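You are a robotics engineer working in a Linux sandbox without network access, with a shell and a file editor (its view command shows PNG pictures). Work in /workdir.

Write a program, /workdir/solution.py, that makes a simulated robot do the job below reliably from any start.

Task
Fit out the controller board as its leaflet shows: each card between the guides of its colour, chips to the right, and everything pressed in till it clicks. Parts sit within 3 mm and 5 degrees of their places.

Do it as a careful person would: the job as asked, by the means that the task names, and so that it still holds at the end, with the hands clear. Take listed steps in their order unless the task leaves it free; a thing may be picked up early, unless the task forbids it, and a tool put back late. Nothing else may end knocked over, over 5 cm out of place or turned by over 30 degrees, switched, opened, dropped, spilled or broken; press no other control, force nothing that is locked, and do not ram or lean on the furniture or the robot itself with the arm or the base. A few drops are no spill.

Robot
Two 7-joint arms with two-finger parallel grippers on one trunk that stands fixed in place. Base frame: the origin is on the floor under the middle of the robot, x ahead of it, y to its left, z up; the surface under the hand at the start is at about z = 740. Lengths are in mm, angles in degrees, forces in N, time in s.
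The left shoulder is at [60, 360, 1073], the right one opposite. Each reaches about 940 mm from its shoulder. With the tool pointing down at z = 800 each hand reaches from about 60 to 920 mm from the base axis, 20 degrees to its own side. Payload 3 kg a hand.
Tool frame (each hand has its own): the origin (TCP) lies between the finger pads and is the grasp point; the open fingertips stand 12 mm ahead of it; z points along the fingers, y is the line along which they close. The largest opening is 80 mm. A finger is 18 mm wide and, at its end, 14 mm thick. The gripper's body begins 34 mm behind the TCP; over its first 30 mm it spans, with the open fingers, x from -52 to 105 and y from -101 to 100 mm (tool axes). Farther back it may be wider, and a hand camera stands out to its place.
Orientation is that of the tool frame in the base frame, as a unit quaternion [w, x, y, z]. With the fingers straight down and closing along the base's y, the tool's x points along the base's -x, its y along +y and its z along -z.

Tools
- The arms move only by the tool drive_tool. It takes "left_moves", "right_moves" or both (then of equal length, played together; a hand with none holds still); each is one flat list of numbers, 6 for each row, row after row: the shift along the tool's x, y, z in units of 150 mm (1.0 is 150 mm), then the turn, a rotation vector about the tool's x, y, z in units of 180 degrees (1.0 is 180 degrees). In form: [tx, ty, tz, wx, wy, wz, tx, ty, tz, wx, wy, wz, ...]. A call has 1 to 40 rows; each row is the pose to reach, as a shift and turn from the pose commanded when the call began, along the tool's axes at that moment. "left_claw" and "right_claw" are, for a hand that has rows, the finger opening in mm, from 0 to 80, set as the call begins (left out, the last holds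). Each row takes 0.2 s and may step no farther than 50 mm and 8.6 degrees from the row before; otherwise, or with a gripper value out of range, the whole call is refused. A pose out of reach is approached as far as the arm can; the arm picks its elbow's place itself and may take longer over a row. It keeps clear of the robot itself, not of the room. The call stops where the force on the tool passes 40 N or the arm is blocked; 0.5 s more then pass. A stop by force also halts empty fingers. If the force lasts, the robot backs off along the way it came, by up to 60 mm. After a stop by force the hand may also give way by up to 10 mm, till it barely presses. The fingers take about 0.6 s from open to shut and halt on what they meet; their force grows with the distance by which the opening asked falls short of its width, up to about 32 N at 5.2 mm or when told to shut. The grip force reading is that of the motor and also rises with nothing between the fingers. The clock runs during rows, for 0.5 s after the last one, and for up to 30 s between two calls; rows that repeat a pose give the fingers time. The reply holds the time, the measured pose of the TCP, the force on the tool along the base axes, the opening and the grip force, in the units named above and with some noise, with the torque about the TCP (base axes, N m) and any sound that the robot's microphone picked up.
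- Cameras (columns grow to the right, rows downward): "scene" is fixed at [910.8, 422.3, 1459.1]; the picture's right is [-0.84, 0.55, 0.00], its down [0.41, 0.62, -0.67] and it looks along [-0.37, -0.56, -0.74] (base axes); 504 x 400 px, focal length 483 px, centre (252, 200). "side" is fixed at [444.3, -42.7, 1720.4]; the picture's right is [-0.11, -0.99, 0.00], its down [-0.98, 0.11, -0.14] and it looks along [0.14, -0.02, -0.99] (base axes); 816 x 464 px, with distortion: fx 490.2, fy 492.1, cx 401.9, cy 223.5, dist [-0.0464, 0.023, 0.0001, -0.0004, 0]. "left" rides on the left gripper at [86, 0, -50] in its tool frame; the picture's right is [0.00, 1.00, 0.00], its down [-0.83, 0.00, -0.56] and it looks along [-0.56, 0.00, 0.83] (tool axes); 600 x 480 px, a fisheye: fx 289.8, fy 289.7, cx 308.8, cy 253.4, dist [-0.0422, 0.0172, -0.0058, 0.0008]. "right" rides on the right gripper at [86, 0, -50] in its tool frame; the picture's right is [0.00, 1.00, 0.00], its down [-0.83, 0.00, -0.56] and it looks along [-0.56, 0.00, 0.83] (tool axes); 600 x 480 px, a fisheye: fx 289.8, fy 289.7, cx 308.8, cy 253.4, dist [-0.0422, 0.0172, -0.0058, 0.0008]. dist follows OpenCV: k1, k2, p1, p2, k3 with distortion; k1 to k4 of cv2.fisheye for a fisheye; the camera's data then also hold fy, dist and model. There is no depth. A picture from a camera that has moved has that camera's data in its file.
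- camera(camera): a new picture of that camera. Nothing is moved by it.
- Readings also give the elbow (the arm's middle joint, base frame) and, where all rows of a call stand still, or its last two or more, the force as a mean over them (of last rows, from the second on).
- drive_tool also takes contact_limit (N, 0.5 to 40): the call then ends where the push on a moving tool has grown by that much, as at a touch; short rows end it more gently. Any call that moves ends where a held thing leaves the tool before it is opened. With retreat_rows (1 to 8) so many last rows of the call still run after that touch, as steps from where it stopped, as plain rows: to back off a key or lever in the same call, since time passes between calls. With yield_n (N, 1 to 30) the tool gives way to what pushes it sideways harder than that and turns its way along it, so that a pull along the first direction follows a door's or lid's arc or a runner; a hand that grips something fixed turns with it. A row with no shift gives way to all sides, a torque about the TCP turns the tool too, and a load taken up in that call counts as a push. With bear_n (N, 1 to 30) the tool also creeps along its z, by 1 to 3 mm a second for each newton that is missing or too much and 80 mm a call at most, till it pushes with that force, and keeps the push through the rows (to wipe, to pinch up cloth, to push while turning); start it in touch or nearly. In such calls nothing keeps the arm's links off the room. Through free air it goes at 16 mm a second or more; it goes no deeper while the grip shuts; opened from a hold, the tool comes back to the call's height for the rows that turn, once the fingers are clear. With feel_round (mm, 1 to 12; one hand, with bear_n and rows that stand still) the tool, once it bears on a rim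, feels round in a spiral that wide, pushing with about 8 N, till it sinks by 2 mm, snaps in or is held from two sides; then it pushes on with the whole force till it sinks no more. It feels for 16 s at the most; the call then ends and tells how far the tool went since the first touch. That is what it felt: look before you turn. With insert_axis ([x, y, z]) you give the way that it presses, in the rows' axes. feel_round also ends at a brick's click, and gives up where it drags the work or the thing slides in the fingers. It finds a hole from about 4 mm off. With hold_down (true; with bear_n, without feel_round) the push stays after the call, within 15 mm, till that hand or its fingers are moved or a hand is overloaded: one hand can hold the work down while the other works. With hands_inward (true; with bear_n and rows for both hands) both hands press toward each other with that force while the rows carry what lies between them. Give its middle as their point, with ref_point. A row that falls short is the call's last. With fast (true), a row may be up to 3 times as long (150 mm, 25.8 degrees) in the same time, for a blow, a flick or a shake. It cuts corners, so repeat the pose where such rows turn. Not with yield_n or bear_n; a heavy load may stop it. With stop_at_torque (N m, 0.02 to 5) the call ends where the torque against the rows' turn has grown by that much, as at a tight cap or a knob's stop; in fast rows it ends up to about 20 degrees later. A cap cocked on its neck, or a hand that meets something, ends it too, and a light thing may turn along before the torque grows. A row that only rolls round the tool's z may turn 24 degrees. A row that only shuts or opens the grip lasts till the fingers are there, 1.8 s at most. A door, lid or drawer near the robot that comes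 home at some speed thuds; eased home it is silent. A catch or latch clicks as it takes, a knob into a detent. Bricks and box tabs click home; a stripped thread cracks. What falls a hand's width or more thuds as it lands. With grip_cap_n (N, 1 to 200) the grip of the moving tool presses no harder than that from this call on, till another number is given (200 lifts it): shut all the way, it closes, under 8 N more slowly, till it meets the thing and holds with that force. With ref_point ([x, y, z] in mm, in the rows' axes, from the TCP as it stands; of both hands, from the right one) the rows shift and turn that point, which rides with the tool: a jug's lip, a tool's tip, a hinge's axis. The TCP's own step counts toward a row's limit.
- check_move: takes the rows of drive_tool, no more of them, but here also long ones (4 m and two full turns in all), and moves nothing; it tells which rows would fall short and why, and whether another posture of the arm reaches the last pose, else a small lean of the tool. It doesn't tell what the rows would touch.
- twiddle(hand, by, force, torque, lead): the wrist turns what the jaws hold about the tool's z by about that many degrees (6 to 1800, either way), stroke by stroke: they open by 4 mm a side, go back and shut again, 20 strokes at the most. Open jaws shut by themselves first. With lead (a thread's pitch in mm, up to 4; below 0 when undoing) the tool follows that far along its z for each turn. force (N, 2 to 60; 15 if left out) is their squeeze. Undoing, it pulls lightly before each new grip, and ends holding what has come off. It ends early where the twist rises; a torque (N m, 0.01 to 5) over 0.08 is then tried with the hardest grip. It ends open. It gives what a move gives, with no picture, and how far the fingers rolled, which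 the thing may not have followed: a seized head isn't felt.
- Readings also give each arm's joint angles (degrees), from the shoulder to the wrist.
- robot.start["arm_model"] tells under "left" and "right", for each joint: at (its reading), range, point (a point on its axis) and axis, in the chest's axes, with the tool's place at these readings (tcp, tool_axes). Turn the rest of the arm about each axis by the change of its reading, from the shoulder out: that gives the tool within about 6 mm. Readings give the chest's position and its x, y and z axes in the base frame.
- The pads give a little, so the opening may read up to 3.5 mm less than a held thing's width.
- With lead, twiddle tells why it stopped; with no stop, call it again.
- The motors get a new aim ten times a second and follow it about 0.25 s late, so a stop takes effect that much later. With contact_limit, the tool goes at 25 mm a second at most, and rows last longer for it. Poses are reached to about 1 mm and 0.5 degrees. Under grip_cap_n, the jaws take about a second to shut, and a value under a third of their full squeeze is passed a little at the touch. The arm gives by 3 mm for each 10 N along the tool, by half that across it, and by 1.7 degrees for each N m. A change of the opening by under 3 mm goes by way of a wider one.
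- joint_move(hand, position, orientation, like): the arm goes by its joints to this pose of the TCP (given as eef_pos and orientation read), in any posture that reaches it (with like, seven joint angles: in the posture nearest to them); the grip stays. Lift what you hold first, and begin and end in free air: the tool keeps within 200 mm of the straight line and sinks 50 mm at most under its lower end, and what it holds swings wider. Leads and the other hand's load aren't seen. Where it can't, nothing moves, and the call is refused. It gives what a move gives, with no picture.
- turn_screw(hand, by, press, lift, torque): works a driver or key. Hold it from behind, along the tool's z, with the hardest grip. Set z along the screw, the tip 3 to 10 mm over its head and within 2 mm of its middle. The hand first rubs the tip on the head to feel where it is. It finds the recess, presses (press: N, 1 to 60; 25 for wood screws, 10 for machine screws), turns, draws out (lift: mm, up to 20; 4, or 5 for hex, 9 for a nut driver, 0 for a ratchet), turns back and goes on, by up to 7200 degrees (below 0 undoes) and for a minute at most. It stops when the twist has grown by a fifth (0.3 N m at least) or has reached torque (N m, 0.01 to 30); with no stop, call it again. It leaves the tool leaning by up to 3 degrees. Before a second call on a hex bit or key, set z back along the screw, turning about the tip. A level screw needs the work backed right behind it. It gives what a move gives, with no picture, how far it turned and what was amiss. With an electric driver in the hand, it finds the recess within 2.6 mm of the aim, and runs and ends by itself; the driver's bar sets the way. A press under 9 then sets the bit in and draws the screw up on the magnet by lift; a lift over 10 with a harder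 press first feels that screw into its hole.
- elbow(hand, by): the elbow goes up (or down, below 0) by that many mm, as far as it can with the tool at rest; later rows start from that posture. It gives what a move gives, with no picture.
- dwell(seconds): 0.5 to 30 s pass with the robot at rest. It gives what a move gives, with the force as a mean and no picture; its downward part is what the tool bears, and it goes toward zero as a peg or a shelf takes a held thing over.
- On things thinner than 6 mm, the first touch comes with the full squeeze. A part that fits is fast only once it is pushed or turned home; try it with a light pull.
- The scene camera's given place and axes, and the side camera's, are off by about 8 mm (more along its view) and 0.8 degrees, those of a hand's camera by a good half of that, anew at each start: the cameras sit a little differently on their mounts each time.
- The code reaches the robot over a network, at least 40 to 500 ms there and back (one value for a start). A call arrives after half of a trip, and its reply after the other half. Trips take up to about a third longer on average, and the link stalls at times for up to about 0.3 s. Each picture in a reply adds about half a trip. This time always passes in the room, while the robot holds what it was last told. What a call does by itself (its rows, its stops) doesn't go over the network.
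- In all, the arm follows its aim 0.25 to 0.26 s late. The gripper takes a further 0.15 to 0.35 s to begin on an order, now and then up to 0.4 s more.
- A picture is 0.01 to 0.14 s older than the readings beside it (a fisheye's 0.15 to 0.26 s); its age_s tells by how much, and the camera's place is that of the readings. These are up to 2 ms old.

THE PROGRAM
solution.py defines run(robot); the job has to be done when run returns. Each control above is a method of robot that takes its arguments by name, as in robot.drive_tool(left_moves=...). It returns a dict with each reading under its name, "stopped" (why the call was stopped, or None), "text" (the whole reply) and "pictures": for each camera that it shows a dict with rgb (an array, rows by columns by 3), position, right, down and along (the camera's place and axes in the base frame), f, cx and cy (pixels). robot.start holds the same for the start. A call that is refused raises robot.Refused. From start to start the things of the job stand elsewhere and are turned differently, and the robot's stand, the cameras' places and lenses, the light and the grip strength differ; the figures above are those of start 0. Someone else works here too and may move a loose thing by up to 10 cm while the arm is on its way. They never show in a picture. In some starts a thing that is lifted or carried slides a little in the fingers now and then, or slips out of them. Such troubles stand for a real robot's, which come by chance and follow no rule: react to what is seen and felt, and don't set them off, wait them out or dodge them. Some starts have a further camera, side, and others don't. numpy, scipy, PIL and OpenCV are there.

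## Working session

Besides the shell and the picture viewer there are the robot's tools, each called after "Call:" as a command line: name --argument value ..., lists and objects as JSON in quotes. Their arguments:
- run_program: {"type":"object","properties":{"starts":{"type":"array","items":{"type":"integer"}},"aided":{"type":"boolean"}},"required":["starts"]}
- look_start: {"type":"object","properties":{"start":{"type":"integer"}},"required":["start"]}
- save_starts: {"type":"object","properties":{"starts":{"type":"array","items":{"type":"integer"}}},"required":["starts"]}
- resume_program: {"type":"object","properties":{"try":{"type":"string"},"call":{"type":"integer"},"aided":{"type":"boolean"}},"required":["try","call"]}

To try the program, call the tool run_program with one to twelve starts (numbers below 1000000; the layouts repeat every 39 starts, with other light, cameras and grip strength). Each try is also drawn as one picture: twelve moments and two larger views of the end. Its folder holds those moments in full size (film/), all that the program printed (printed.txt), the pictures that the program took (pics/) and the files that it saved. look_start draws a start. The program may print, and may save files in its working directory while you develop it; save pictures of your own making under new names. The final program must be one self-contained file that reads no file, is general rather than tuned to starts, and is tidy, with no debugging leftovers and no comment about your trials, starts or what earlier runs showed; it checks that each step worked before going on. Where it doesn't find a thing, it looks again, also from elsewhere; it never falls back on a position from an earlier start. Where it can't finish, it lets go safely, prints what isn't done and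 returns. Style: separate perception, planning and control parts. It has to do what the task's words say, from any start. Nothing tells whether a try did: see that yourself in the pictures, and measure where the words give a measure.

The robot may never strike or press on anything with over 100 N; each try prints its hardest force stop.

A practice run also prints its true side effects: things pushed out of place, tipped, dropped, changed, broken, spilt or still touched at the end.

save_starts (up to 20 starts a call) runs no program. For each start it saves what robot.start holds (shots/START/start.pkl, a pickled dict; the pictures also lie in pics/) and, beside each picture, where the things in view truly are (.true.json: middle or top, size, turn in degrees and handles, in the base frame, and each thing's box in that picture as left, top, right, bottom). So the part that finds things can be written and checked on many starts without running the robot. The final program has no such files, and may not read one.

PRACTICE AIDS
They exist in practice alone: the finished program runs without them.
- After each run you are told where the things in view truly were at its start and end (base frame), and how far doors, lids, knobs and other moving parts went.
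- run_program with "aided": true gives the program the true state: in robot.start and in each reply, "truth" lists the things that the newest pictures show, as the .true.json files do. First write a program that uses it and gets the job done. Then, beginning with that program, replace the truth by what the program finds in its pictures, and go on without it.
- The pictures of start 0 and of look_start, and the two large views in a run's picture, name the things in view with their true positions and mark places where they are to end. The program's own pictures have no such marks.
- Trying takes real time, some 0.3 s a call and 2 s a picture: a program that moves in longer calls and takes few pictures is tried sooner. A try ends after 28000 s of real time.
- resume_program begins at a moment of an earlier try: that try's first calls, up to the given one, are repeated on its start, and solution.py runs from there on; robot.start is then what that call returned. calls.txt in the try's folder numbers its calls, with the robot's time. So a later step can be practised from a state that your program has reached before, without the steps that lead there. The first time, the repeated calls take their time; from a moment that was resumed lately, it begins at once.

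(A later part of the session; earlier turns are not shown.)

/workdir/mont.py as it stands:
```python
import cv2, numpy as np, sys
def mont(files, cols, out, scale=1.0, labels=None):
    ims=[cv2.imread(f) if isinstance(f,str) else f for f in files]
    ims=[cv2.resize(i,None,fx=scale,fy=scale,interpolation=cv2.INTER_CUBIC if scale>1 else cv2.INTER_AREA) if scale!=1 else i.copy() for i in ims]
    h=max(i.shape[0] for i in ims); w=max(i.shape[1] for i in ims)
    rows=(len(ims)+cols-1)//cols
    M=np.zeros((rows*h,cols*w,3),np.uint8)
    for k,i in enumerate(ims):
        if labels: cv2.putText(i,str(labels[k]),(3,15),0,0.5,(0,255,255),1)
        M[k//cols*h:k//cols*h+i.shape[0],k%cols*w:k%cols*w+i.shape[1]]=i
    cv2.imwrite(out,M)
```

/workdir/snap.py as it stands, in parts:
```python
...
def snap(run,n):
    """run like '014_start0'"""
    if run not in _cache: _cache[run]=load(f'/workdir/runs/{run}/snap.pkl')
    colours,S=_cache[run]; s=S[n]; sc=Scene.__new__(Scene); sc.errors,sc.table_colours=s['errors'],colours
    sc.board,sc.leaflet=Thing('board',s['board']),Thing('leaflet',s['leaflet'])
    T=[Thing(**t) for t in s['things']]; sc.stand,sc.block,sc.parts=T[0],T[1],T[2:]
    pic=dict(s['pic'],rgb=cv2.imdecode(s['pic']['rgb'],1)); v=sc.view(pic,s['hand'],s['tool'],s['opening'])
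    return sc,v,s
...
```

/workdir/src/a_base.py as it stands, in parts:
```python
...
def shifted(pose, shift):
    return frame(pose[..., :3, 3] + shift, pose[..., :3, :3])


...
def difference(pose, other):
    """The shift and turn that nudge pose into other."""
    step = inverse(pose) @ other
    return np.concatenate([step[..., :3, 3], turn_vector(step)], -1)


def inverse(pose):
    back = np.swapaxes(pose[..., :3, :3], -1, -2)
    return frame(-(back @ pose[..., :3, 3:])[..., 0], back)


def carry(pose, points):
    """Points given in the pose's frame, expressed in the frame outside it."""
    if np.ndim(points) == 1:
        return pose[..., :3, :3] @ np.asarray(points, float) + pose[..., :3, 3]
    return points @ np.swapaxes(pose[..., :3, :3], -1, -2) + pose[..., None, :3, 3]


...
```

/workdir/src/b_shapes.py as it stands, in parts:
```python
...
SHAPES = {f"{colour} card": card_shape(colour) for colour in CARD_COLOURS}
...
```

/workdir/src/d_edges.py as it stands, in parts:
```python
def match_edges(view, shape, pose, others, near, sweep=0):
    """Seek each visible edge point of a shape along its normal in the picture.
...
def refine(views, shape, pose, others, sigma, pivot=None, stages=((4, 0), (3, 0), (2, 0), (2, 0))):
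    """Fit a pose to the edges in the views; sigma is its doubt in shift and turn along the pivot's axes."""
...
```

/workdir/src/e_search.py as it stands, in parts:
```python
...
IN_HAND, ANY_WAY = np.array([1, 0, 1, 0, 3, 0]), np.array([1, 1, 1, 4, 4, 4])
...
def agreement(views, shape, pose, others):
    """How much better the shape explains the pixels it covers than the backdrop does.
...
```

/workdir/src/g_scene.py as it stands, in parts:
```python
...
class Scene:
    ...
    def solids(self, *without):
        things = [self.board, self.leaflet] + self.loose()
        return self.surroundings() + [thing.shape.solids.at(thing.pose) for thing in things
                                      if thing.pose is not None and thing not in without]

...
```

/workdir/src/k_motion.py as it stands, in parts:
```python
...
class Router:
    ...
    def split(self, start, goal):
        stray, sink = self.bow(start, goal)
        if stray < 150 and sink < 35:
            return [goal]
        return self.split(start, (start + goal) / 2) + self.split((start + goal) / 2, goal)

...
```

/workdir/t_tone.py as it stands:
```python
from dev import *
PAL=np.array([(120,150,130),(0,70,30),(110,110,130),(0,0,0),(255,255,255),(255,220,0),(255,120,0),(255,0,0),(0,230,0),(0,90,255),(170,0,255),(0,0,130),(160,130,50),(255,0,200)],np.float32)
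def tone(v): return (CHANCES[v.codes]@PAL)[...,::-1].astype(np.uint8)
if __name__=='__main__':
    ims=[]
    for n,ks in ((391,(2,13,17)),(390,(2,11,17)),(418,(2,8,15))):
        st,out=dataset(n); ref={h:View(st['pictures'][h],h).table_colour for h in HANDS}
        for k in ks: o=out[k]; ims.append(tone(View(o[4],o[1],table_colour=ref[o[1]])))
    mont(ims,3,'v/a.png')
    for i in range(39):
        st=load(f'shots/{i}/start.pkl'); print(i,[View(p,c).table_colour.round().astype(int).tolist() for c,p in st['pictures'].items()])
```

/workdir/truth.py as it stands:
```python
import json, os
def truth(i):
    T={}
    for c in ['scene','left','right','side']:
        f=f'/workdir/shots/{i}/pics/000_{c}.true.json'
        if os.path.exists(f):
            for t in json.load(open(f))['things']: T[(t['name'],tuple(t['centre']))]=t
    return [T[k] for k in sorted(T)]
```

```bash
cd /workdir && cat src/p_arm.py src/q_job.py src/r_run.py
```

```text
# ======================================================================================
# Control
# ======================================================================================

class Setback(Exception):
    """A step did not go as planned; the robot has to look and plan again."""


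class Hand:
    """One arm's moves, its latest readings, and the part that it holds."""

    def __init__(self, robot, name):
        self.robot, self.name = robot, name
        self.kinematics = Kinematics(robot.start, name)
        self.part = self.grip = None
        self.clicks = 0
        self.note(robot.start)
        self.mount = inverse(self.pose) @ View(robot.start["pictures"][name], name).stated

    def note(self, reply):
        self.pose = read_pose(reply, self.name)
        self.joints = self.kinematics.solve(self.pose[None], np.array([reply[f"{self.name}_joint angles"]]), 4)[0][0]
        self.opening = reply[f"{self.name}_grip_width"]
        self.clicks += bool(re.search(r"heard:.*(snap|click)", reply["text"]))
        return reply

    def call(self, control, **arguments):
        try:
            return self.note(getattr(self.robot, control)(**arguments))
        except self.robot.Refused as refusal:
            raise Setback(f"the {self.name} arm refused a move: {refusal}") from None

    def has_hold(self):
        return self.part is not None and abs(self.opening + 1 - width_at(self.part.shape, self.grip)) < 3

    def height_over(self, pose):
        return self.pose[2, 3] - pose[2, 3]

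    def follow(self, path):
        """Go through the postures."""
        if path is None:
            raise Setback(f"the {self.name} arm has no free way")
        for joints in path:
            pose = self.kinematics.forward(joints)[0]
            x, y, z, w = Rotation.from_matrix(pose[:3, :3]).as_quat().tolist()
            reply = self.call("joint_move", hand=self.name, position=pose[:3, 3].tolist(), orientation=[w, x, y, z],
                              like=joints.tolist())
            if reply["stopped"]:
                raise Setback(f"the {self.name} arm was stopped on its way")

    def drive(self, rise=0, rows=1, opening=None, **options):
        """A move straight up or down."""
        step = np.append(rise * self.pose[2, :3] / 150, np.zeros(3))
        options[f"{self.name}_moves"] = np.outer(np.arange(1, rows + 1) / rows, step).ravel().tolist()
        if opening is not None:
            options[f"{self.name}_claw"] = float(np.clip(opening, 0, 80))
        return self.call("drive_tool", **options)

    def grope(self, rise, force):
        """Move slowly up or down until the push has grown by the force; tells whether it did."""
        return bool(self.drive(rise, int(min(abs(rise) / 4 + 1, 40)), contact_limit=force)["stopped"])

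    def feel_in(self, force, width):
        """Feel downward for a hole and push into it."""
        self.drive(rows=2, bear_n=force, feel_round=width, insert_axis=(-self.pose[2, :3]).tolist())

    def set_opening(self, opening):
        self.drive(opening=opening)
        if opening and abs(self.opening - min(opening, 80)) > 1.5:
            self.drive(rows=3, opening=opening)

    def picture(self):
        self.call("dwell", seconds=0.5)
        return self.robot.camera(camera=self.name)["pictures"][self.name]
# Views as (x, y, distance, yaw, pitch): wide ones in front of the robot, the others from a place of interest.
WIDE_VIEWS = {"right": ((520, -270, 330, 0, 20), (780, -320, 330, 0, 10)),
              "left": ((520, 120, 330, 0, 20), (760, 200, 330, 0, 15))}
CLOSE_VIEWS = {"right": ((-10, -100, 200, -70, 15), (0, -100, 250, 0, 5), (-150, -110, 260, 60, 25),
                         (0, -100, 200, 100, 20), (10, -80, 190, 170, 34)),
               "left": ((0, 70, 210, 70, 15), (0, 70, 250, 0, 5), (-150, 90, 260, -60, 25),
                        (0, 70, 210, -100, 20), (10, 70, 200, -170, 34))}
LOCAL_VIEWS = ((0, 0, 250, -75, 20), (0, 0, 280, 0, 10), (0, 0, 250, 75, 20), (0, 0, 230, 150, 30))
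CHECK_VIEWS = ((0, -90, 190, -70, 0), (0, -90, 200, 0, -10), (10, 70, 250, 0, -5))
PARKED = {"right": frame((400, -390, 1040), DOWN), "left": frame((400, 450, 1040), DOWN)}


class Explorer:
    """Moves the hands through free air, and looks with their cameras."""

    def __init__(self, robot):
        self.scene = Scene(robot.start)
        self.hands = {name: Hand(robot, name) for name in HANDS}

    def router(self, hand):
        load = carry(inverse(hand.grip), hand.part.shape.skin) if hand.part else np.zeros((0, 3))
        return Router(hand.kinematics, Terrain(self.scene.solids()), hand.opening, load)

    def go(self, hand, poses):
        """Take the hand to the first of the poses that it can get to; tells whether there was one."""
        router = self.router(hand)
        poses = poses[router.rise(poses) < 8]
        for joints, cost in zip(*router.postures(poses)):
            path = router.route(hand.joints, joints) if cost < np.inf and router.room(joints[None])[0] == 0 else None
            if path:
                hand.follow(path)
                return True
        return False

    def go_straight(self, hand, pose, tolerance=2):
        hand.follow(Router(hand.kinematics, None).straight(hand.joints, pose, tolerance))

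    def hover(self, hand, pose):
        """Take the hand to a safe height right over a pose, in a posture from which it can go down."""
        router = self.router(hand)
        rise = max(router.rise(pose), 0)
        (low,), (cost,) = router.postures(pose[None], rise)
        high = router.follow(low, shifted(pose, rise * EZ)) if cost < np.inf else None
        hand.follow(None if high is None else router.route(hand.joints, high))

    def lift(self, hand):
        """Take the hand straight up to a safe height."""
        pose, rise = hand.pose, self.router(hand).rise(hand.pose)
        if rise > 55:
            self.go_straight(hand, shifted(pose, 40 * EZ), tolerance=0.5)
        if rise > 12:
            self.go_straight(hand, shifted(pose, rise * EZ))

    def park(self, hand):
        there = np.linalg.norm(difference(hand.pose, PARKED[hand.name])) < 10
        if not there and not self.go(hand, shifted(PARKED[hand.name], np.outer((0, 40), EZ))):
            raise Setback(f"the {hand.name} arm cannot get out of the way")

    def take_turn(self, name):
        """The hand that is to work, once the other one is out of its way."""
        self.park(self.hands[HANDS[1 - HANDS.index(name)]])
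        return self.hands[name]

    def view(self, hand):
        picture = hand.picture()
        return self.scene.view(picture, hand.name, hand.pose, hand.opening)

    def look(self, name, stations, origin=(0, 0)):
        hand = self.take_turn(name)
        return [self.view(hand) for x, y, *aim in stations
                if self.go(hand, viewpoints(hand.mount, np.array([x + origin[0], y + origin[1], TABLE + 10]), *aim))]

    def survey(self):
        """Look all over the bench, and find the board and everything on and around it."""
        scene, first = self.scene, self.scene.leaflet.pose is None
        views = self.look("left", WIDE_VIEWS["left"]) + self.look("right", WIDE_VIEWS["right"])
        if first:
            scene.guess_board(scene.first_views + views)
        for name in HANDS:
            views += self.look(name, CLOSE_VIEWS[name], scene.board.pose[:2, 3])
        if first and not scene.measure_board(views):
            scene.first_views += views
            scene.board.pose = scene.leaflet.pose = None
            raise Setback("the board was not found")
        scene.seek(views)

    def find_lost(self):
        """Look for lost things where they were last, and then everywhere."""
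        searched = []
        for thing in self.scene.lost():
            place = thing.last_seen
            if thing.pose is None and place is not None and all(np.linalg.norm(place - p) > 100 for p in searched):
                searched.append(place)
                self.scene.seek(self.look(HANDS[int(place[1] > 60)], LOCAL_VIEWS, place), nearby=True)
        if self.scene.lost():
            self.survey()


class Handler(Explorer):
    """Picks parts up, puts them down and presses them home."""

    def check_around(self, view, target):
        if not self.scene.review(view, target):
            raise Setback("something is no longer where it was")

    def pick(self, part, transfer):
        hand = self.take_turn(transfer.hand)
        hand.set_opening(transfer.opening)
        self.hover(hand, part.pose @ transfer.grip)
        self.check_around(self.view(hand), part)
        tool = part.pose @ transfer.grip
        approach = self.router(hand).approach(tool)
        self.go_straight(hand, shifted(tool, approach * EZ))
        if hand.grope(-approach, 4) and hand.height_over(tool) > 2:
            part.lose()
            raise Setback(f"the fingers met something beside the {part.kind}")
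        hand.set_opening(0)
        hand.part, hand.grip = part, nudged(transfer.grip, difference(tool, hand.pose) * (IN_HAND > 0))
        part.pose, part.held, part.step = None, True, None
        if not hand.has_hold():
            self.let_go(hand, transfer.opening).lose(tool[:3, 3])
            raise Setback(f"the fingers did not close on the {part.kind} as expected")
        self.view(hand)
        self.lift(hand)

    def let_go(self, hand, opening):
        """Open the fingers; returns the part, which is taken to stay where they held it."""
        part = hand.part
        hand.set_opening(opening)
        part.pose, part.held = hand.pose @ inverse(hand.grip), False
        hand.part = hand.grip = None
        return part

    def check_grip(self, hand):
        """Look at how the part sits in the fingers; returns the view and whether it has slid."""
        view, before = self.view(hand), hand.grip
        grip = self.scene.grip_on(view, hand.part.shape, hand.pose, hand.grip) if hand.has_hold() else None
        if grip is None:
            raise Setback(f"the {hand.part.kind} is not in the fingers as it was")
        hand.grip = grip
        view.hand.append(hand.part.shape.solids.at(hand.pose @ inverse(grip)))
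        return view, np.linalg.norm(difference(before, grip) / (3 * IN_HAND + 1e-3 + 9 * (IN_HAND == 0))) > 1

    def place(self, hand, transfer):
        """Put the held part at its stop; tells whether it did, or has to be planned for anew as it has slid."""
        stop, part = transfer.stop, hand.part
        target = transfer.target if stop.holder is None else inverse(stop.holder.pose) @ transfer.target
        self.hover(hand, transfer.target @ hand.grip)
        view, slid = self.check_grip(hand)
        self.check_around(view, stop.holder)
        target = target if stop.holder is None else stop.holder.pose @ target
        depth = {"table": 0, "loosely": 2.5, "slot": 22 if "card" in part.kind else 10}.get(stop.way, part.shape.entry)
        for width in (3, 4, 6):
            if slid or self.line_up(hand, target, depth + 9):
                self.lift(hand)
                return False
            if self.put_in(hand, stop.way, target, depth, width):
                self.let_go(hand, transfer.release)
                part.pose = target
                self.lift(hand)
                return True
        raise Setback(f"the {part.kind} did not go in")

    def line_up(self, hand, target, height):
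        """Hold the part right over its target; tells whether it has slid too far for that."""
        self.go_straight(hand, shifted(target @ hand.grip, height * EZ))
        slid = self.check_grip(hand)[1]
        wanted = shifted(target @ hand.grip, height * EZ)
        if not slid and np.linalg.norm(difference(hand.pose, wanted)) > 0.7:
            self.go_straight(hand, wanted)
        return slid

    def put_in(self, hand, way, target, depth, width):
        """Lower the part by feel; tells whether it may be let go. If not, it has been drawn out again."""
        tool, clicks = target @ hand.grip, hand.clicks
        touched = hand.grope(-hand.height_over(tool) - (4 if way == "home" else 7), 3)
        if touched and hand.clicks == clicks and way != "table" and (way != "slot" or hand.height_over(tool) > 1.5):
            hand.feel_in(22 if way == "home" else 8, width)
        left = hand.height_over(tool)
        hand.part.seated = hand.clicks > clicks and way in ("home", "loosely")
        if hand.part.seated or (touched and left < {"table": 4, "slot": 3, "loosely": 1.2, "home": -np.inf}[way]):
            return True
        return hand.grope(max(depth - left, 0) + 3, 12) and way == "home" and left < 9

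    def put_aside(self, hand, spots):
        """Set the held part down on bare table, however it sits in the fingers."""
        router, part = self.router(hand), hand.part
        yaws = turn(np.outer(np.arange(0, 360, 45), EZ))
        poses = np.concatenate([frame((*spot, TABLE), rotations) for spot in spots
                                for rotations in (yaws @ DOWN, yaws @ hand.pose[:3, :3])])
        poses = shifted(poses, np.outer(router.rise(poses) - SAFE_HEIGHT + TABLE, EZ))
        tool = poses[router.postures(poses, 110)[1].argmin()]
        self.hover(hand, tool)
        self.go_straight(hand, shifted(tool, 50 * EZ))
        hand.grope(-70, 3)
        self.let_go(hand, hand.opening + 15).lose()
        self.lift(hand)

    def press(self, part, name, tool):
        """Push a part that stands in its socket home with the fingertips."""
        hand = self.take_turn(name)
        hand.set_opening(0)
        self.hover(hand, tool)
        self.check_around(self.view(hand), part)
        self.go_straight(hand, shifted(tool, 22 * EZ))
        clicks = hand.clicks
        touched = hand.grope(-26, 4) and hand.height_over(tool) < part.shape.entry
        for force in (20, 28):
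            if touched and hand.clicks == clicks:
                hand.grope(-hand.height_over(tool) - 12, force)
        part.seated = touched and (hand.clicks > clicks or abs(hand.height_over(tool)) < 1.5)
        if part.seated:
            part.pose = self.scene.socket(part.step)
        self.lift(hand)
        if not part.seated:
            part.lose()
            raise Setback(f"the {part.kind} did not click when pressed")
class Job(Handler):
    """Works through the leaflet's steps."""

    def __init__(self, robot):
        super().__init__(robot)
        self.arms = {name: hand.kinematics for name, hand in self.hands.items()}
        self.failures = []

    def part_in(self, step):
        return next((part for part in self.scene.parts if part.step == step), None)

    def undone(self):
        return [step for step in range(len(STEPS)) if not (self.part_in(step) and self.part_in(step).seated)]

    def busy_hand(self):
        return next((hand for hand in self.hands.values() if hand.part), None)

    def spots(self, terrain):
        return terrain.free_spots((max(self.scene.board.pose[0, 3] - 370, 380), -440), (740, 280))

    def shut_in(self):
        """The steps whose sockets no hand could get at once the parts before them are in."""
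        scene, steps = self.scene, []
        solids = scene.solids(*scene.loose())
        for step, (kind, _) in enumerate(STEPS):
            stops = socket_stops(SHAPES[kind], scene.socket(step))
            if len(stops) > 1 and Planner(self.arms, solids, SHAPES[kind]).rate(stops).min() == np.inf:
                steps.append(step)
            solids.append(SHAPES[kind].solids.at(scene.socket(step)))
        return steps

    def plan(self, part, goals=None, without=()):
        """The next transfer of a part toward its goals; with none, to any bare spot on the table."""
        hand = self.busy_hand()
        planner = Planner(self.arms, self.scene.solids(part, *without), part.shape, self.failures,
                          hand and (hand.name, hand.grip))
        if goals is None:
            spots = self.spots(Terrain(self.scene.solids()))
            return planner.plan(part.pose, planner.table_stops(spots, part.shape.rests), [], [])
        holder, slots = self.scene.slots(part.kind)
        others = [other.place for other in self.scene.parts if other is not part and other.pose is not None]
        slots = [Stop("slot", holder.pose @ slot, holder) for slot in slots
                 if all(np.linalg.norm(carry(holder.pose @ slot, part.shape.body) - place) > 22 for place in others)]
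        return planner.plan(part.pose, goals, slots, self.spots(planner.terrain))

    def next_transfer(self, kind, goals):
        """Which part to take and how: one of the kind, or else a neighbour that is in its way."""
        free = [part for part in self.scene.parts if part.pose is not None and part.step is None]
        wanted = [part for part in free if part.kind == kind]
        plans = [(part, transfer) for part in wanted for transfer in [self.plan(part, goals)] if transfer]
        if plans:
            return min(plans, key=lambda plan: plan[1].cost)
        for part in wanted:
            near = [other for other in free if other is not part and np.linalg.norm(other.place - part.place) < 140]
            if near and self.plan(part, goals, near):
                for other in sorted(near, key=lambda other: np.linalg.norm(other.place - part.place)):
                    transfer = self.plan(other)
                    if transfer:
                        return other, transfer
        for part in wanted:
            part.lose()
        raise Setback(f"there is no way to take a {kind} to its place")

    def advance(self, step, loosely):
        """Do the next thing that brings a step nearer to its end."""
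        kind, socket, hand, part = STEPS[step][0], self.scene.socket(step), self.busy_hand(), self.part_in(step)
        goals = socket_stops(SHAPES[kind], socket)[loosely:]
        if hand:
            part = hand.part
            transfer = self.plan(part, goals if part.kind == kind else None)
            if transfer is None:
                return self.put_aside(self.take_turn(hand.name), self.spots(Terrain(self.scene.solids())))
        elif part:
            press = Planner(self.arms, self.scene.solids(part), part.shape, self.failures).press(socket)
            if press is None:
                raise Setback(f"no hand can press on the {kind}")
            self.failures.append(press)
            return self.press(part, *press)
        else:
            part, transfer = self.next_transfer(kind, goals)
            self.failures.append((transfer.hand, part.pose @ transfer.grip))
            self.pick(part, transfer)
            self.failures.pop()
        hand = self.take_turn(transfer.hand)
        self.failures.append((hand.name, transfer.target @ hand.grip))
        if self.place(hand, transfer) and transfer.stop.final:
            part.step = step
        self.failures.pop()

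    def recover(self):
        """Get the hands up, and note what they have lost."""
        for hand in self.hands.values():
            if hand.part and not hand.has_hold():
                self.let_go(hand, hand.opening).lose()
            self.lift(hand)

    def persist(self, done, action, tries=16):
        """Repeat an action until it has done its work, looking again after each setback."""
        self.failures = []
        for _ in range(tries):
            try:
                self.recover()
                if self.scene.lost():
                    self.find_lost()
                if done():
                    return
                action()
            except Setback as setback:
                print(f"Trying again, as {setback}.")
        raise Setback("too many tries failed")

    def inspect(self):
        """Look at the board, and reopen the steps whose parts are missing or stand too high."""
        views = self.look("right", CHECK_VIEWS, self.scene.board.pose[:2, 3])
        for part, height in self.scene.heights(views).items():
            if np.isnan(height):
                part.lose()
            elif height > 3:
                part.pose, part.seated = shifted(part.pose, height * EZ), False

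    def work(self):
        self.persist(lambda: self.scene.leaflet.pose is not None, self.survey, tries=3)
        for step in self.shut_in():
            self.persist(lambda: self.part_in(step), lambda: self.advance(step, loosely=True))
        for _ in range(2):
            for step in self.undone():
                self.persist(lambda: step not in self.undone(), lambda: self.advance(step, loosely=False))
            self.inspect()
            if not self.undone():
                return

    def withdraw(self):
        """Let go of what is held, and take the hands clear."""
        for hand in self.hands.values():
            try:
                self.recover()
                if hand.part:
                    self.put_aside(hand, self.spots(Terrain(self.scene.solids())))
                self.park(hand)
            except Setback as setback:
                print(f"While withdrawing, {setback}.")


def run(robot):
    job = Job(robot)
    try:
        job.work()
    except Setback as setback:
        print(f"Giving up, as {setback}.")
    job.withdraw()
    left = [STEPS[step][0] for step in job.undone()]
    print(f"Not done: {', '.join(left)}." if left else "All parts have clicked home.")
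```

```bash
cd /workdir && cat snap.py brief.py dev.py; cat N13; cat par.sh; ls runs | tail -20
```

```text
from data import *
_cache={}
def snap(run,n):
    """run like '014_start0'"""
    if run not in _cache: _cache[run]=load(f'/workdir/runs/{run}/snap.pkl')
    colours,S=_cache[run]; s=S[n]; sc=Scene.__new__(Scene); sc.errors,sc.table_colours=s['errors'],colours
    sc.board,sc.leaflet=Thing('board',s['board']),Thing('leaflet',s['leaflet'])
    T=[Thing(**t) for t in s['things']]; sc.stand,sc.block,sc.parts=T[0],T[1],T[2:]
    pic=dict(s['pic'],rgb=cv2.imdecode(s['pic']['rgb'],1)); v=sc.view(pic,s['hand'],s['tool'],s['opening'])
    return sc,v,s
def overlay(v,things,box=None,scale=1.0,occl=(),gain=1.0):
    x0,y0,x1,y1=box or (0,0,600,480)
    im=cv2.resize(np.clip(v.rgb[y0:y1,x0:x1,::-1]*130*gain,0,255).astype(np.uint8),None,fx=scale,fy=scale,interpolation=cv2.INTER_CUBIC)
    for (s,p,col) in things:
        E=s.edges; P=carry(p,E[:,:3]); d=P-v.eye; r=np.linalg.norm(d,axis=1); dist,_=v.cast([s.solids.at(p)]+list(occl),d/r[:,None])
        a=np.einsum('ni,ni->n',E[:,6:9]@p[:3,:3].T,d)<0; b=np.einsum('ni,ni->n',E[:,9:12]@p[:3,:3].T,d)<0
        for q in v.project(P[(dist>r-1)&np.where(E[:,13]>0,a^b,a|b)]): cv2.circle(im,tuple(np.clip(((q-[x0,y0]+.5)*scale-.5)*16,-1e6,1e6).astype(int).tolist()),15,col,-1,cv2.LINE_AA,4)
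    return im
MAG,YEL,CYA=(255,0,255),(0,255,255),(255,255,0)
if __name__=='__main__':
    ims=[]; lab=[]
    for a in sys.argv[1:]:
        run,ns=a.split(':')
        for n in map(int,ns.split(',')):
            sc,v,s=snap(run,n); lab.append(n)
            if s['kind']:
                sh=SHAPES[s['kind']]; g=sc.grip_on(v,sh,s['tool'],s['grip'])
                th=[(sh,s['tool']@inverse(s['grip']),YEL)]+([(sh,s['tool']@inverse(g),MAG)] if g is not None else [])
                ims.append(overlay(v,th,(160,120,460,480),1.0))
            else: ims.append(overlay(v,[(t.shape,t.pose,MAG) for t in sc.loose() if t.pose is not None],occl=sc.solids()))
    mont(ims,4 if ims[0].shape[1]<400 else 2,'v/a.png',labels=lab)
import sys,re,glob
for run in sys.argv[1:]:
  for d in sorted(glob.glob(f'runs/{run}*')):
    L=open(d+'/log.txt').read().split('\n'); print('==',d); ctx=''; n=0
    for l in L:
        if l.startswith(('PICK','PRESS')): ctx=l; 
        if l.startswith('  PLACE'): ctx=ctx.split(' => ')[0]+' => '+l.strip()[6:]
        m=re.search(r'TRUE (\S+) tilt (\d+) vs (\d+)',l); bad=False
        if m:
            v=eval(m.group(1)); bad=max(map(abs,v))>1.7 or abs(int(m.group(2))-int(m.group(3)))>2
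        m=re.search(r'inhand \[(\S+)\]',l)
        if m: v=eval(m.group(1)); bad=max(map(abs,v))>1.5
        m=re.search(r'feel(\d+).*first touch: (\[.*?\])',l)
        if m: v=eval(m.group(2)); bad=(m.group(1)=='22' and 'snap' not in l) or max(abs(v[0]),abs(v[1]))>2.5
        if bad or l.startswith(('!!','ASIDE','HEIGHTS','Trace')) or 'LOST' in l or (l.startswith('SEEK') and 'v0-' not in l) or ' joint ' in l or 'thud' in l:
            n+=1
            if n>int(__import__('os').environ.get('N',22)): continue
            if ctx and not l.startswith('HEIGHTS'): print(' ',ctx); ctx=''
            print('   ',l.strip()[:170])
import pickle,time,json,glob,os,sys
sys.path.insert(0,'/workdir')
for _f in sorted(glob.glob('/workdir/src/[a-z]_*.py')): exec(compile(open(_f).read(),_f,'exec'))
from mont import mont
from truth import truth
np.set_printoptions(suppress=True,precision=2,linewidth=200)
MOUNT=frame([86,0,-50],np.transpose([[0,1,0],[-.8274,0,-.5617],[-.5617,0,.8274]]))
def load(f): return pickle.load(open(f,'rb'))
def hview(pic,hand,n,opening=80):
    v=View(pic,hand,n); return View(pic,hand,n,v.stated@inverse(MOUNT),opening)
def draw(v,things,scale=2,gain=1.4,occl=()):
    im=cv2.resize(np.clip(v.rgb[...,::-1]*gain,0,255).astype(np.uint8),None,fx=scale,fy=scale,interpolation=cv2.INTER_CUBIC)
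    S=[s.solids.at(p) for s,p in things]+list(occl)
    for s,p in things:
        E=s.edges; P=carry(p,E[:,:3]); d=P-v.eye; r=np.linalg.norm(d,axis=1); dist,_=v.cast(S,d/r[:,None])
        a=np.einsum('ni,ni->n',E[:,6:9]@p[:3,:3].T,d)<0; b=np.einsum('ni,ni->n',E[:,9:12]@p[:3,:3].T,d)<0
        ok=(dist>r-1)&np.where(E[:,13]>0,a^b,a|b)
        for u in v.project(P[ok]): cv2.circle(im,tuple(np.clip(((u+.5)*scale-.5)*16,-1e6,1e6).astype(int).tolist()),14,(255,0,255),-1,cv2.LINE_AA,4)
    return im
432 433 434 436 437 440 441 444 450 451 455 456
#!/bin/bash
# par.sh script args... : split args over two processes
export OMP_NUM_THREADS=1 OPENBLAS_NUM_THREADS=1; s=$1; shift; a=("$@"); h=$(( (${#a[@]}+1)/2 ))
python $s "${a[@]:0:$h}" > tmp/o1 2>&1 & python $s "${a[@]:$h}" > tmp/o2 2>&1; wait; cat tmp/o1 tmp/o2
013_start432
013_start433
013_start434
013_start436
013_start437
013_start440
013_start441
013_start444
013_start450
013_start451
013_start455
013_start456
014_start0
014_start434
015_start0
015_start434
015_start436
015_start437
015_start444
015_start456
```

```bash
cd /workdir && grep -h "TRUE" runs/015_start*/log.txt | awk '{print $3}' | tr -d '[]' | awk -F, '{m=0; for(i=1;i<=3;i++){a=$i<0?-$i:$i; if(a>m)m=a}; h[int(m)]++} END{for(k in h) print k, h[k]}' | sort -n; N=40 python brief.py 015 | cut -c1-200
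```

```text
0 252
1 37
2 4
3 6
4 5
5 22
6 26
== runs/015_start0
  PICK #149 relay [437.5,124.6,767.5] right w28 open42 tilt5 cost4.9 => #160 home tool[763.1,-57.,797.2] tilt5 rel42
    v36 TRUE [-0.1,0.1,2.7] tilt 0 vs 0
    v37 TRUE [-0.7,-0.2,3.1] tilt 0 vs 0
    #169 262s r feel22/3 [762.2,-60.9,802.8] F[0.1,1.5,-1.6] w26.8 first touch: [-1.0, -3.4, -4.1] it sank and bears again, or is held from two sides
  PICK #203 memory cell [482.6,-149.8,757.] right w17 open31 tilt5 cost4.4
    #215 328s r joint [484.3,-150.2,830.] F[-2.,0.4,2.1] w0.0 the held thing left the tool; the commanded pose i
    !! #215 the right arm was stopped on its way
    SEEK v45-48 [('memory cell', '[482.2,-145.6,757.] up1.00')] lost []
  PICK #300 fuse [390.,50.,744.5] right w29 open43 tilt50 cost22.0 => #312 slot tool[574.9,-157.3,772.9] tilt40 rel43
    v63 TRUE [-0.5,0.1,2.] tilt 3 vs 0
    v64 TRUE [1.4,0.4,4.1] tilt 1 vs 0
    v65 TRUE [1.7,-0.5,3.7] tilt 1 vs 0
    v66 TRUE [-0.2,0.2,4.] tilt 2 vs 0
    #334 539s r feel8/6 [569.6,-155.6,775.4] F[0.3,-6.,9.3] w27.8 first touch: [-6.1, 1.8, -0.4]
  PICK #338 fuse [575.5,-146.6,765.] left w9 open23 tilt35 cost9.1
    v67 LOST ['fuse']
    !! #343 something is no longer where it was
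    SEEK v68-71 [('fuse', '[569.5,-142.9,765.] up1.00')] lost []
    HEIGHTS v93 [-0.4,-0.4,0.2,-0.1,0.,0.,-0.,0.7,1.5,0.1,0.3,-0.2,0.1]
== runs/015_start434
  PICK #262 fuse [500.1,-187.7,744.5] right w29 open43 tilt30 cost19.3 => #276 slot tool[575.,-242.9,770.6] tilt60 rel43
    v57 TRUE [-2.,0.,0.9] tilt 2 vs 0
    #287 497s r feel8/3 [576.3,-240.,772.8] F[-3.5,3.3,7.4] w28.1 first touch: [1.5, 2.7, -0.1]
  PICK #318 fuse [666.5,-243.8,747.1] right w29 open43 tilt14 cost25.8 => #330 table tool[404.5,45.5,755.] tilt15 rel43
    v64 TRUE [-1.6,-0.2,3.3] tilt 92 vs 90
    v65 TRUE [-0.9,0.8,2.7] tilt 92 vs 90
    v66 TRUE [-1.3,0.4,3.7] tilt 92 vs 90
    v67 TRUE [-1.5,-0.1,3.1] tilt 92 vs 90
    HEIGHTS v84 [-0.1,-0.5,-0.3,-0.6,-0.4,-0.1,-0.7,0.3,0.,-0.2,-0.1,-0.7,-0.5]
== runs/015_start436
  PICK #291 fuse [748.5,-207.2,744.5] right w30 open34 tilt10 cost36.2 => #303 table tool[409.3,-93.7,754.3] tilt10 rel44
    v61 TRUE [0.4,-0.,-1.9] tilt 88 vs 90
    HEIGHTS v78 [-0.3,-0.5,-0.1,-0.2,-0.1,-0.1,0.1,0.8,0.8,0.1,-0.1,0.8,0.8]
== runs/015_start437
  PICK #235 fuse [838.7,-232.,762.5] right w29 open43 tilt17 cost13.0 => #246 loosely tool[763.5,-103.5,798.6] tilt5 rel35
    !! #246 the right arm refused a move: it found no way there; nothing moved
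   => #246 loosely tool[763.5,-103.5,798.6] tilt5 rel35
    !! #246 the right arm refused a move: it found no way there; nothing moved
    HEIGHTS v78 [-0.5,-0.9,-0.4,-0.5,-0.5,-0.3,-0.6,0.4,0.2,-0.1,0.1,0.2,0.4]
== runs/015_start444
  PICK #66 red card [624.7,-10.,821.4] left w13 open22 tilt6 cost7.9 => #77 home tool[787.4,49.8,839.5] tilt5 rel19
    v20 LOST ['yellow card']
    !! #80 something is no longer where it was
    SEEK v21-24 [('yellow card', None)] lost ['yellow card']
    SEEK v25-35 [('yellow card', '[624.2,134.,821.4] up1.00')] lost []
  PICK #243 relay [449.9,60.,750.5] right w28 open42 tilt45 cost9.8
    v58 LOST ['relay']
    !! #248 something is no longer where it was
    SEEK v59-62 [('relay', '[448.9,65.8,750.5] up0.00')] lost []
    HEIGHTS v107 [0.2,0.1,0.3,0.6,0.6,0.7,0.6,1.2,1.4,0.4,0.5,0.2,0.5]
== runs/015_start456
  PICK #219 capacitor [937.4,-310.4,763.] right w30 open44 tilt30 cost7.0 => #232 home tool[857.,-156.8,795.] tilt30 rel44
    !! #232 the right arm refused a move: it found no way there; nothing moved
  PICK #313 fuse [843.4,-259.5,744.5] right w29 open43 tilt0 cost29.0 => #326 table tool[689.2,-339.,752.9] tilt0 rel43
    v64 TRUE [0.2,0.2,4.3] tilt 89 vs 90
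    v65 TRUE [0.9,-0.2,4.5] tilt 89 vs 90
    v66 TRUE [0.4,-0.,4.3] tilt 89 vs 90
    v67 TRUE [0.5,-0.1,3.9] tilt 89 vs 90
    !! #346 the fuse did not go in
   => #348 table tool[519.9,-119.3,752.9] tilt0 rel43
    v68 TRUE [0.8,-0.4,6.9] tilt 89 vs 90
    v69 TRUE [0.5,-0.2,6.4] tilt 89 vs 90
    v70 TRUE [0.2,-0.1,5.8] tilt 90 vs 90
    v71 TRUE [1.1,-0.1,6.6] tilt 90 vs 90
    !! #367 the fuse did not go in
   => #370 table tool[519.2,-119.,752.9] tilt0 rel43
    v72 TRUE [0.7,-0.5,6.6] tilt 90 vs 90
    v73 TRUE [0.5,0.2,6.3] tilt 90 vs 90
    v74 TRUE [1.,0.2,6.] tilt 90 vs 90
    v75 TRUE [0.3,0.2,5.9] tilt 90 vs 90
    !! #392 the fuse did not go in
   => #395 table tool[519.9,-120.7,752.9] tilt0 rel43
    v76 TRUE [0.7,-0.2,6.2] tilt 90 vs 90
    v77 TRUE [1.,-0.1,6.2] tilt 90 vs 90
    v78 TRUE [1.,-0.2,5.5] tilt 90 vs 90
    v79 TRUE [0.7,0.4,5.6] tilt 90 vs 90
    !! #415 the fuse did not go in
   => #417 table tool[520.2,-120.,752.9] tilt0 rel43
    v80 TRUE [0.9,-0.,5.8] tilt 90 vs 90
    v81 TRUE [0.4,0.,6.6] tilt 90 vs 90
    v82 TRUE [0.9,-0.1,5.9] tilt 90 vs 90
    v83 TRUE [1.,-0.,6.6] tilt 90 vs 90
    !! #436 the fuse did not go in
   => #439 table tool[549.9,-270.7,752.9] tilt0 rel43
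    v84 TRUE [1.2,0.1,6.3] tilt 90 vs 90
    v85 TRUE [0.4,0.3,6.2] tilt 90 vs 90
    v86 TRUE [0.7,0.6,5.9] tilt 90 vs 90
    v87 TRUE [0.7,0.,6.3] tilt 90 vs 90
    !! #458 the fuse did not go in
   => #461 table tool[550.2,-270.,752.9] tilt0 rel43
    v88 TRUE [1.,-0.2,6.4] tilt 90 vs 90
    v89 TRUE [0.9,-0.,6.5] tilt 90 vs 90
    v90 TRUE [0.9,0.1,6.4] tilt 90 vs 90
    v91 TRUE [0.5,0.1,5.4] tilt 90 vs 90
    !! #480 the fuse did not go in
   => #483 table tool[549.2,-269.,752.9] tilt0 rel43
    v92 TRUE [1.1,-0.2,6.2] tilt 90 vs 90
    v93 TRUE [0.5,-0.1,5.6] tilt 90 vs 90
    v94 TRUE [0.9,0.3,5.6] tilt 90 vs 90
    v95 TRUE [0.8,0.5,5.5] tilt 90 vs 90
```

```bash
cd /workdir && sed -n 1,75p runs/015_start436/log.txt | cut -c1-150; cat data.py | head -40
```

```text
SEEK v0-13  lost []
BOARD [719.5,-9.7] early [] errors [-1.2,3.1,1.2,-0.2,-0.,0.2,-1.4,-3.,2.1,-0.4,-0.3,0.2]
PICK #45 white card [561.7,167.5,821.4] left w13 open22 tilt3 cost6.8
    #46 101s l drive [680.4,58.2,859.4] F[0.3,1.2,-0.1] w21.8 
    v14 track white card [-0.1,0.5,-0.] [0.,-0.,-0.1] g0.92
    #51 110s l grope4 [561.9,167.9,829.4] F[0.5,-0.8,-0.6] w21.8 
    #52 112s l drive [561.9,168.,829.] F[-0.3,0.7,0.2] w12.4 
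    v15 TRUE [-1.,-1.,-0.1] tilt 2 vs 3
  PLACE #56 home tool[737.5,135.3,839.1] tilt0 rel27
    v16 TRUE [-0.3,-0.9,0.1] tilt 1 vs 0
    v16 inhand [0.,0.,0.] g0.53
    v17 TRUE [-0.7,-0.4,-0.4] tilt 1 vs 0
    v17 inhand [0.,0.,0.] g0.61
    #63 127s l grope3 [737.6,135.4,845.3] F[0.1,1.,-1.] w12.2 the force on the tool changed by as much as was as
    #64 130s l feel22/3 [737.7,134.7,839.1] F[0.,0.4,-0.7] w12.2 first touch: [-0.2, -0.8, -0.7] heard: snap it sank and bears again, or is held from 
    #65 131s l drive [738.,134.6,838.8] F[0.7,0.4,-0.5] w27.2 
PICK #66 red card [542.1,98.3,821.4] left w13 open22 tilt3 cost7.7
    #67 136s l drive [737.6,134.5,862.2] F[0.2,-0.9,-0.2] w22.3 
    v18 track red card [-0.3,0.1,-0.] [0.,0.,-0.] g0.70
    #72 144s l grope4 [541.9,97.9,826.8] F[0.3,0.,-0.2] w22.3 
    #73 146s l drive [541.9,97.9,827.] F[-0.4,0.1,0.9] w12.3 
    v19 TRUE [-0.3,-0.3,-0.2] tilt 3 vs 3
  PLACE #77 home tool[737.5,99.3,837.1] tilt0 rel19
    v20 TRUE [-0.6,0.5,-0.3] tilt 0 vs 0
    v20 inhand [0.,0.,0.] g0.69
    v21 TRUE [-0.7,-0.3,-0.] tilt 0 vs 0
    v21 inhand [0.,0.,0.] g0.66
    #84 161s l grope3 [737.4,99.,856.5] F[-0.5,-0.8,-0.7] w12.3 the force on the tool changed by as much as was as
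    #85 164s l feel22/3 [737.7,98.6,837.4] F[0.3,-0.4,0.2] w12.3 first touch: [-0.4, -0.4, -0.8] heard: snap it sank and bears again, or is held from 
    #86 166s l drive [737.7,98.6,837.4] F[0.5,-0.3,-0.4] w19.4 
PICK #87 yellow card [580.9,236.7,821.4] left w13 open22 tilt3 cost7.9
    #88 171s l drive [737.3,98.7,861.6] F[-0.1,0.4,-0.4] w22.2 
    v22 track yellow card [0.,0.2,-0.] [0.,-0.,-0.3] g0.87
    #93 180s l grope4 [580.6,236.2,829.6] F[-0.2,-0.2,-0.1] w22.2 
    #94 181s l drive [580.6,236.3,829.8] F[0.4,0.4,-0.3] w12.3 
    v23 TRUE [-1.,0.4,-0.2] tilt 3 vs 3
  PLACE #98 home tool[737.2,63.3,840.] tilt0 rel19
    v24 TRUE [-1.,0.3,0.2] tilt 0 vs 0
    v24 inhand [0.,0.,0.] g0.69
    v25 TRUE [-1.3,0.4,0.2] tilt 0 vs 0
    v25 inhand [0.,0.,0.] g0.66
    #105 197s l grope3 [737.,62.5,840.3] F[-0.2,-1.3,-1.9] w12.3 heard: snap the force on the tool changed by as much as was as
    #106 198s l drive [736.9,62.6,841.2] F[-0.8,-0.2,0.2] w19.3 
PICK #107 green card [552.,132.9,821.4] left w13 open27 tilt3 cost5.9
    #108 203s l drive [737.2,62.7,862.1] F[0.2,0.4,-0.6] w27.2 
    v26 track green card [0.4,1.,-0.] [0.,0.2,2.9] g0.48
    #113 212s l grope4 [552.8,132.6,827.3] F[-0.4,0.7,-0.9] w27.2 
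    #114 213s l drive [552.7,133.,826.9] F[-0.9,1.,0.] w12.4 
    v27 TRUE [0.2,-0.7,-0.2] tilt 2 vs 3
  PLACE #118 home tool[738.,27.3,837.1] tilt0 rel19
    v28 TRUE [-0.7,0.2,0.1] tilt 1 vs 0
    v28 inhand [0.,0.,0.] g0.62
    v29 TRUE [-0.9,-0.9,-0.1] tilt 1 vs 0
    v29 inhand [0.,0.,0.] g0.67
    #125 229s l grope3 [738.1,26.6,837.2] F[1.2,-1.8,-1.9] w12.3 heard: snap the force on the tool changed by as much as was as
    #126 231s l drive [737.9,27.6,838.3] F[-0.7,0.6,-0.7] w19.3 
PICK #127 blue card [571.3,202.1,821.4] right w13 open27 tilt3 cost5.9
    #129 240s r drive [400.,-389.8,1039.8] F[0.3,0.3,-0.2] w27.4 
    v30 track blue card [-0.3,0.4,-0.] [-0.,0.,0.2] g0.69
    #134 249s r grope4 [570.4,202.1,826.1] F[-1.2,0.1,0.9] w27.4 
    #135 250s r drive [570.3,202.1,826.2] F[-0.2,0.7,0.4] w12.6 
    v31 TRUE [0.2,0.5,-0.2] tilt 3 vs 3
  PLACE #139 home tool[737.,-8.7,836.4] tilt0 rel19
    v32 TRUE [0.4,-0.,0.1] tilt 0 vs 0
    v32 inhand [0.,0.,0.] g0.62
    v33 TRUE [0.4,-0.6,0.] tilt 0 vs 0
    v33 inhand [0.,0.,0.] g0.56
    #146 266s r grope3 [738.,-9.5,836.3] F[1.3,-1.4,-1.5] w12.5 heard: snap the force on the tool changed by as much as was as
    #147 268s r drive [736.5,-8.6,837.2] F[1.2,0.3,-0.2] w19.4 
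PICK #148 relay [808.6,-302.9,767.5] right w28 open42 tilt5 cost5.1
    #149 272s r drive [736.9,-8.6,862.1] F[0.4,0.4,0.] w42.4 
    v34 track relay [-0.2,-0.3,-0.] [-0.,0.,0.3] g0.91
    #154 281s r grope4 [808.5,-303.,784.5] F[-0.1,-0.3,0.] w42.4 
    #155 284s r drive [808.4,-302.9,784.3] F[1.2,0.,-1.1] w27.1 
    v35 TRUE [-0.4,0.4,0.] tilt 0 vs 0
from dev import *
def dataset(n):
    f=glob.glob(f'/workdir/runs/*_start{n}/data.pkl')[-1]
    st,out=load(f)
    for o in out: o[4]['rgb']=cv2.imdecode(o[4]['rgb'],1)
    return st,out
def alltruth(st,out):
    T={}
    for t in st['truth']+[t for o in out for t in (o[5] or [])]: T.setdefault((t['name'],tuple(np.round(np.array(t['centre'])/4))),t)
    return list(T.values())
KIND={'relay':'relay','blade fuse':'fuse','green loop plug':'green plug','orange loop plug':'orange plug','capacitor':'capacitor','memory cell':'memory cell','card stand':'stand','parts block':'block'}
KIND.update({f'{c} circuit card':f'{c} card' for c in CARD_COLOURS})
def truth_things(T):
    out=[]
    for t in T:
        k=KIND.get(t['name']); c=np.array(t['centre']); yaw=t['yaw']
        if k is None: continue
        s=SHAPES[k]
        if 'card' in k:
            P=yawed(c,yaw+90)@frame((0,0,0),turn([3 if k!='white card' else 3,0,0]))@frame((0,0 if k=='white card' else 1.6,-42))
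        elif k=='fuse':
            P=yawed(c,yaw+90)@frame((0,0,0),turn([t['tilt'],0,0]))@frame((0,0,-15))
        elif k=='relay' and t['tilt']>45: continue
        else: P=yawed([*c[:2],TABLE],yaw+(90 if k in('relay','stand','block') else 0))
        out.append((k,P))
    return out
def true_board(st,out):
    b=[t for t in alltruth(st,out) if t['name']=='parts block'][0]['centre']
    return frame([b[0]+145,round((b[1]+108.5)/10)*10,TABLE])

def pose_err(kind,P,Q):
    s=SHAPES[kind]; d=carry(P,s.body)-carry(Q,s.body)
    if s.turns>2: return d,np.degrees(np.arccos(min(1,P[:3,2]@Q[:3,2])))
    return d,min(np.linalg.norm(difference(P,Q@yawed((0,0,0),a))[3:]) for a in ((0,180) if s.turns==2 else (0,)))
def report(sc,TT,lim=(1.6,3.5)):
    out=[]
    for th in sc.loose():
        if th.pose is None: out.append(f'{th.kind}: LOST'); continue
        E=[pose_err(k,th.pose,P) for k,P in TT if k==th.kind]
        if not E: continue
```

```bash
cd /workdir && cat > t_hand.py <<'EOF'
from snap import *
def cases():
    out=[]
    for d in sorted(glob.glob('runs/015_start*')):
        run=d.split('/')[1]; snap(run,0); S=_c()[run][1]; k=0
        for n,s in enumerate(S):
            if s['kind'] and s['truth']:
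                if run.endswith('456') and n>72: continue
                if S[n-1]['kind'] is None: continue   # reference pictures
                out.append((run,n))
    return out
import snap as _s
_c=lambda: _s._cache
def true_grip(sc,v,s):
    sh=SHAPES[s['kind']]; P=s['tool']@inverse(s['grip']); c=carry(P,(sh.corners.min(0)+sh.corners.max(0))/2)
    t=min(s['truth'],key=lambda t:np.linalg.norm(t['centre']-c)); d=(t['centre']-c)@s['tool'][:3,:3]
    d=d*[1,0,1]*(np.abs(d).max()>1.7)
    P=shifted(P,s['tool'][:3,:3]@d)
    Q=refine([v],sh,P,sc.solids(),0.5*IN_HAND,pivot=s['tool'],stages=((3,0),(2,0),(2,0)))
    return inverse(Q)@s['tool'], difference(s['tool'],Q@inverse(P)@s['tool'])
def support(view,shape,pose,others):
    _,_,found,weight=match_edges(view,shape,pose,others,2)
    return (weight*np.exp(-(found/0.8)**2)).sum(), len(found)
if __name__=='__main__':
    C=cases(); print(len(C)); R={}
    for run,n in C:
        sc,v,s=snap(run,n); g,d=true_grip(sc,v,s); sh=SHAPES[s['kind']]; P=s['tool']@inverse(g)
        su,cnt=support(v,sh,P,sc.solids())
        R.setdefault(s['kind'],[]).append([*d[[0,2,4]],su/max(cnt,1),cnt,agreement([v],sh,P,sc.solids())[0]])
    for k,r in R.items():
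        r=np.array(r); print(k,len(r),'mean',r.mean(0),'std',r.std(0)[:3],'min',r.min(0)[3:])
EOF
time python t_hand.py
```

```text
211
white card 12 mean [-0.01  0.01  0.18  0.15 97.58  0.53] std [0.04 0.06 0.29] min [ 0.1  68.    0.37]
red card 20 mean [  0.01   0.03   0.13   0.12 105.45   0.59] std [0.1  0.11 0.4 ] min [ 0.07 77.    0.33]
yellow card 12 mean [ -0.04   0.     0.21   0.11 106.33   0.55] std [0.11 0.09 0.21] min [ 0.05 78.    0.28]
green card 12 mean [-0.04 -0.    0.04  0.14 99.25  0.49] std [0.07 0.08 0.2 ] min [ 0.05 76.    0.2 ]
blue card 12 mean [ 0.    0.07 -0.1   0.12 94.17  0.57] std [0.08 0.12 0.35] min [ 0.03 77.    0.44]
relay 28 mean [-0.03 -0.02 -0.07  0.22 64.89  0.69] std [0.15 0.16 0.5 ] min [ 0.08 49.    0.  ]
memory cell 12 mean [-0.18 -0.12  0.16  0.28 65.33  0.86] std [0.16 0.19 0.37] min [ 0.16 64.    0.76]
capacitor 12 mean [-0.13 -0.04 -0.29  0.18 74.17  0.77] std [0.2 0.2 0.4] min [ 0.1  62.    0.63]
fuse 71 mean [-0.08 -0.08 -0.05  0.16 37.49  0.73] std [0.12 0.15 0.35] min [ 0.01 10.    0.  ]
orange plug 10 mean [-0.1  -0.1  -0.18  0.11 51.4   0.85] std [0.12 0.18 0.23] min [ 0.07 49.    0.71]
green plug 10 mean [-0.01  0.04 -0.06  0.12 59.8   0.34] std [0.06 0.06 0.31] min [ 0.04 53.    0.02]
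real	0m5.434s
user	0m7.094s
sys	0m0.170s
```

```bash
cd /workdir && python snap.py 015_start436:16,20,36,40,44,48 015_start0:36,63,64 015_start434:57,64 015_start456:68
```

```text
(no output)
```

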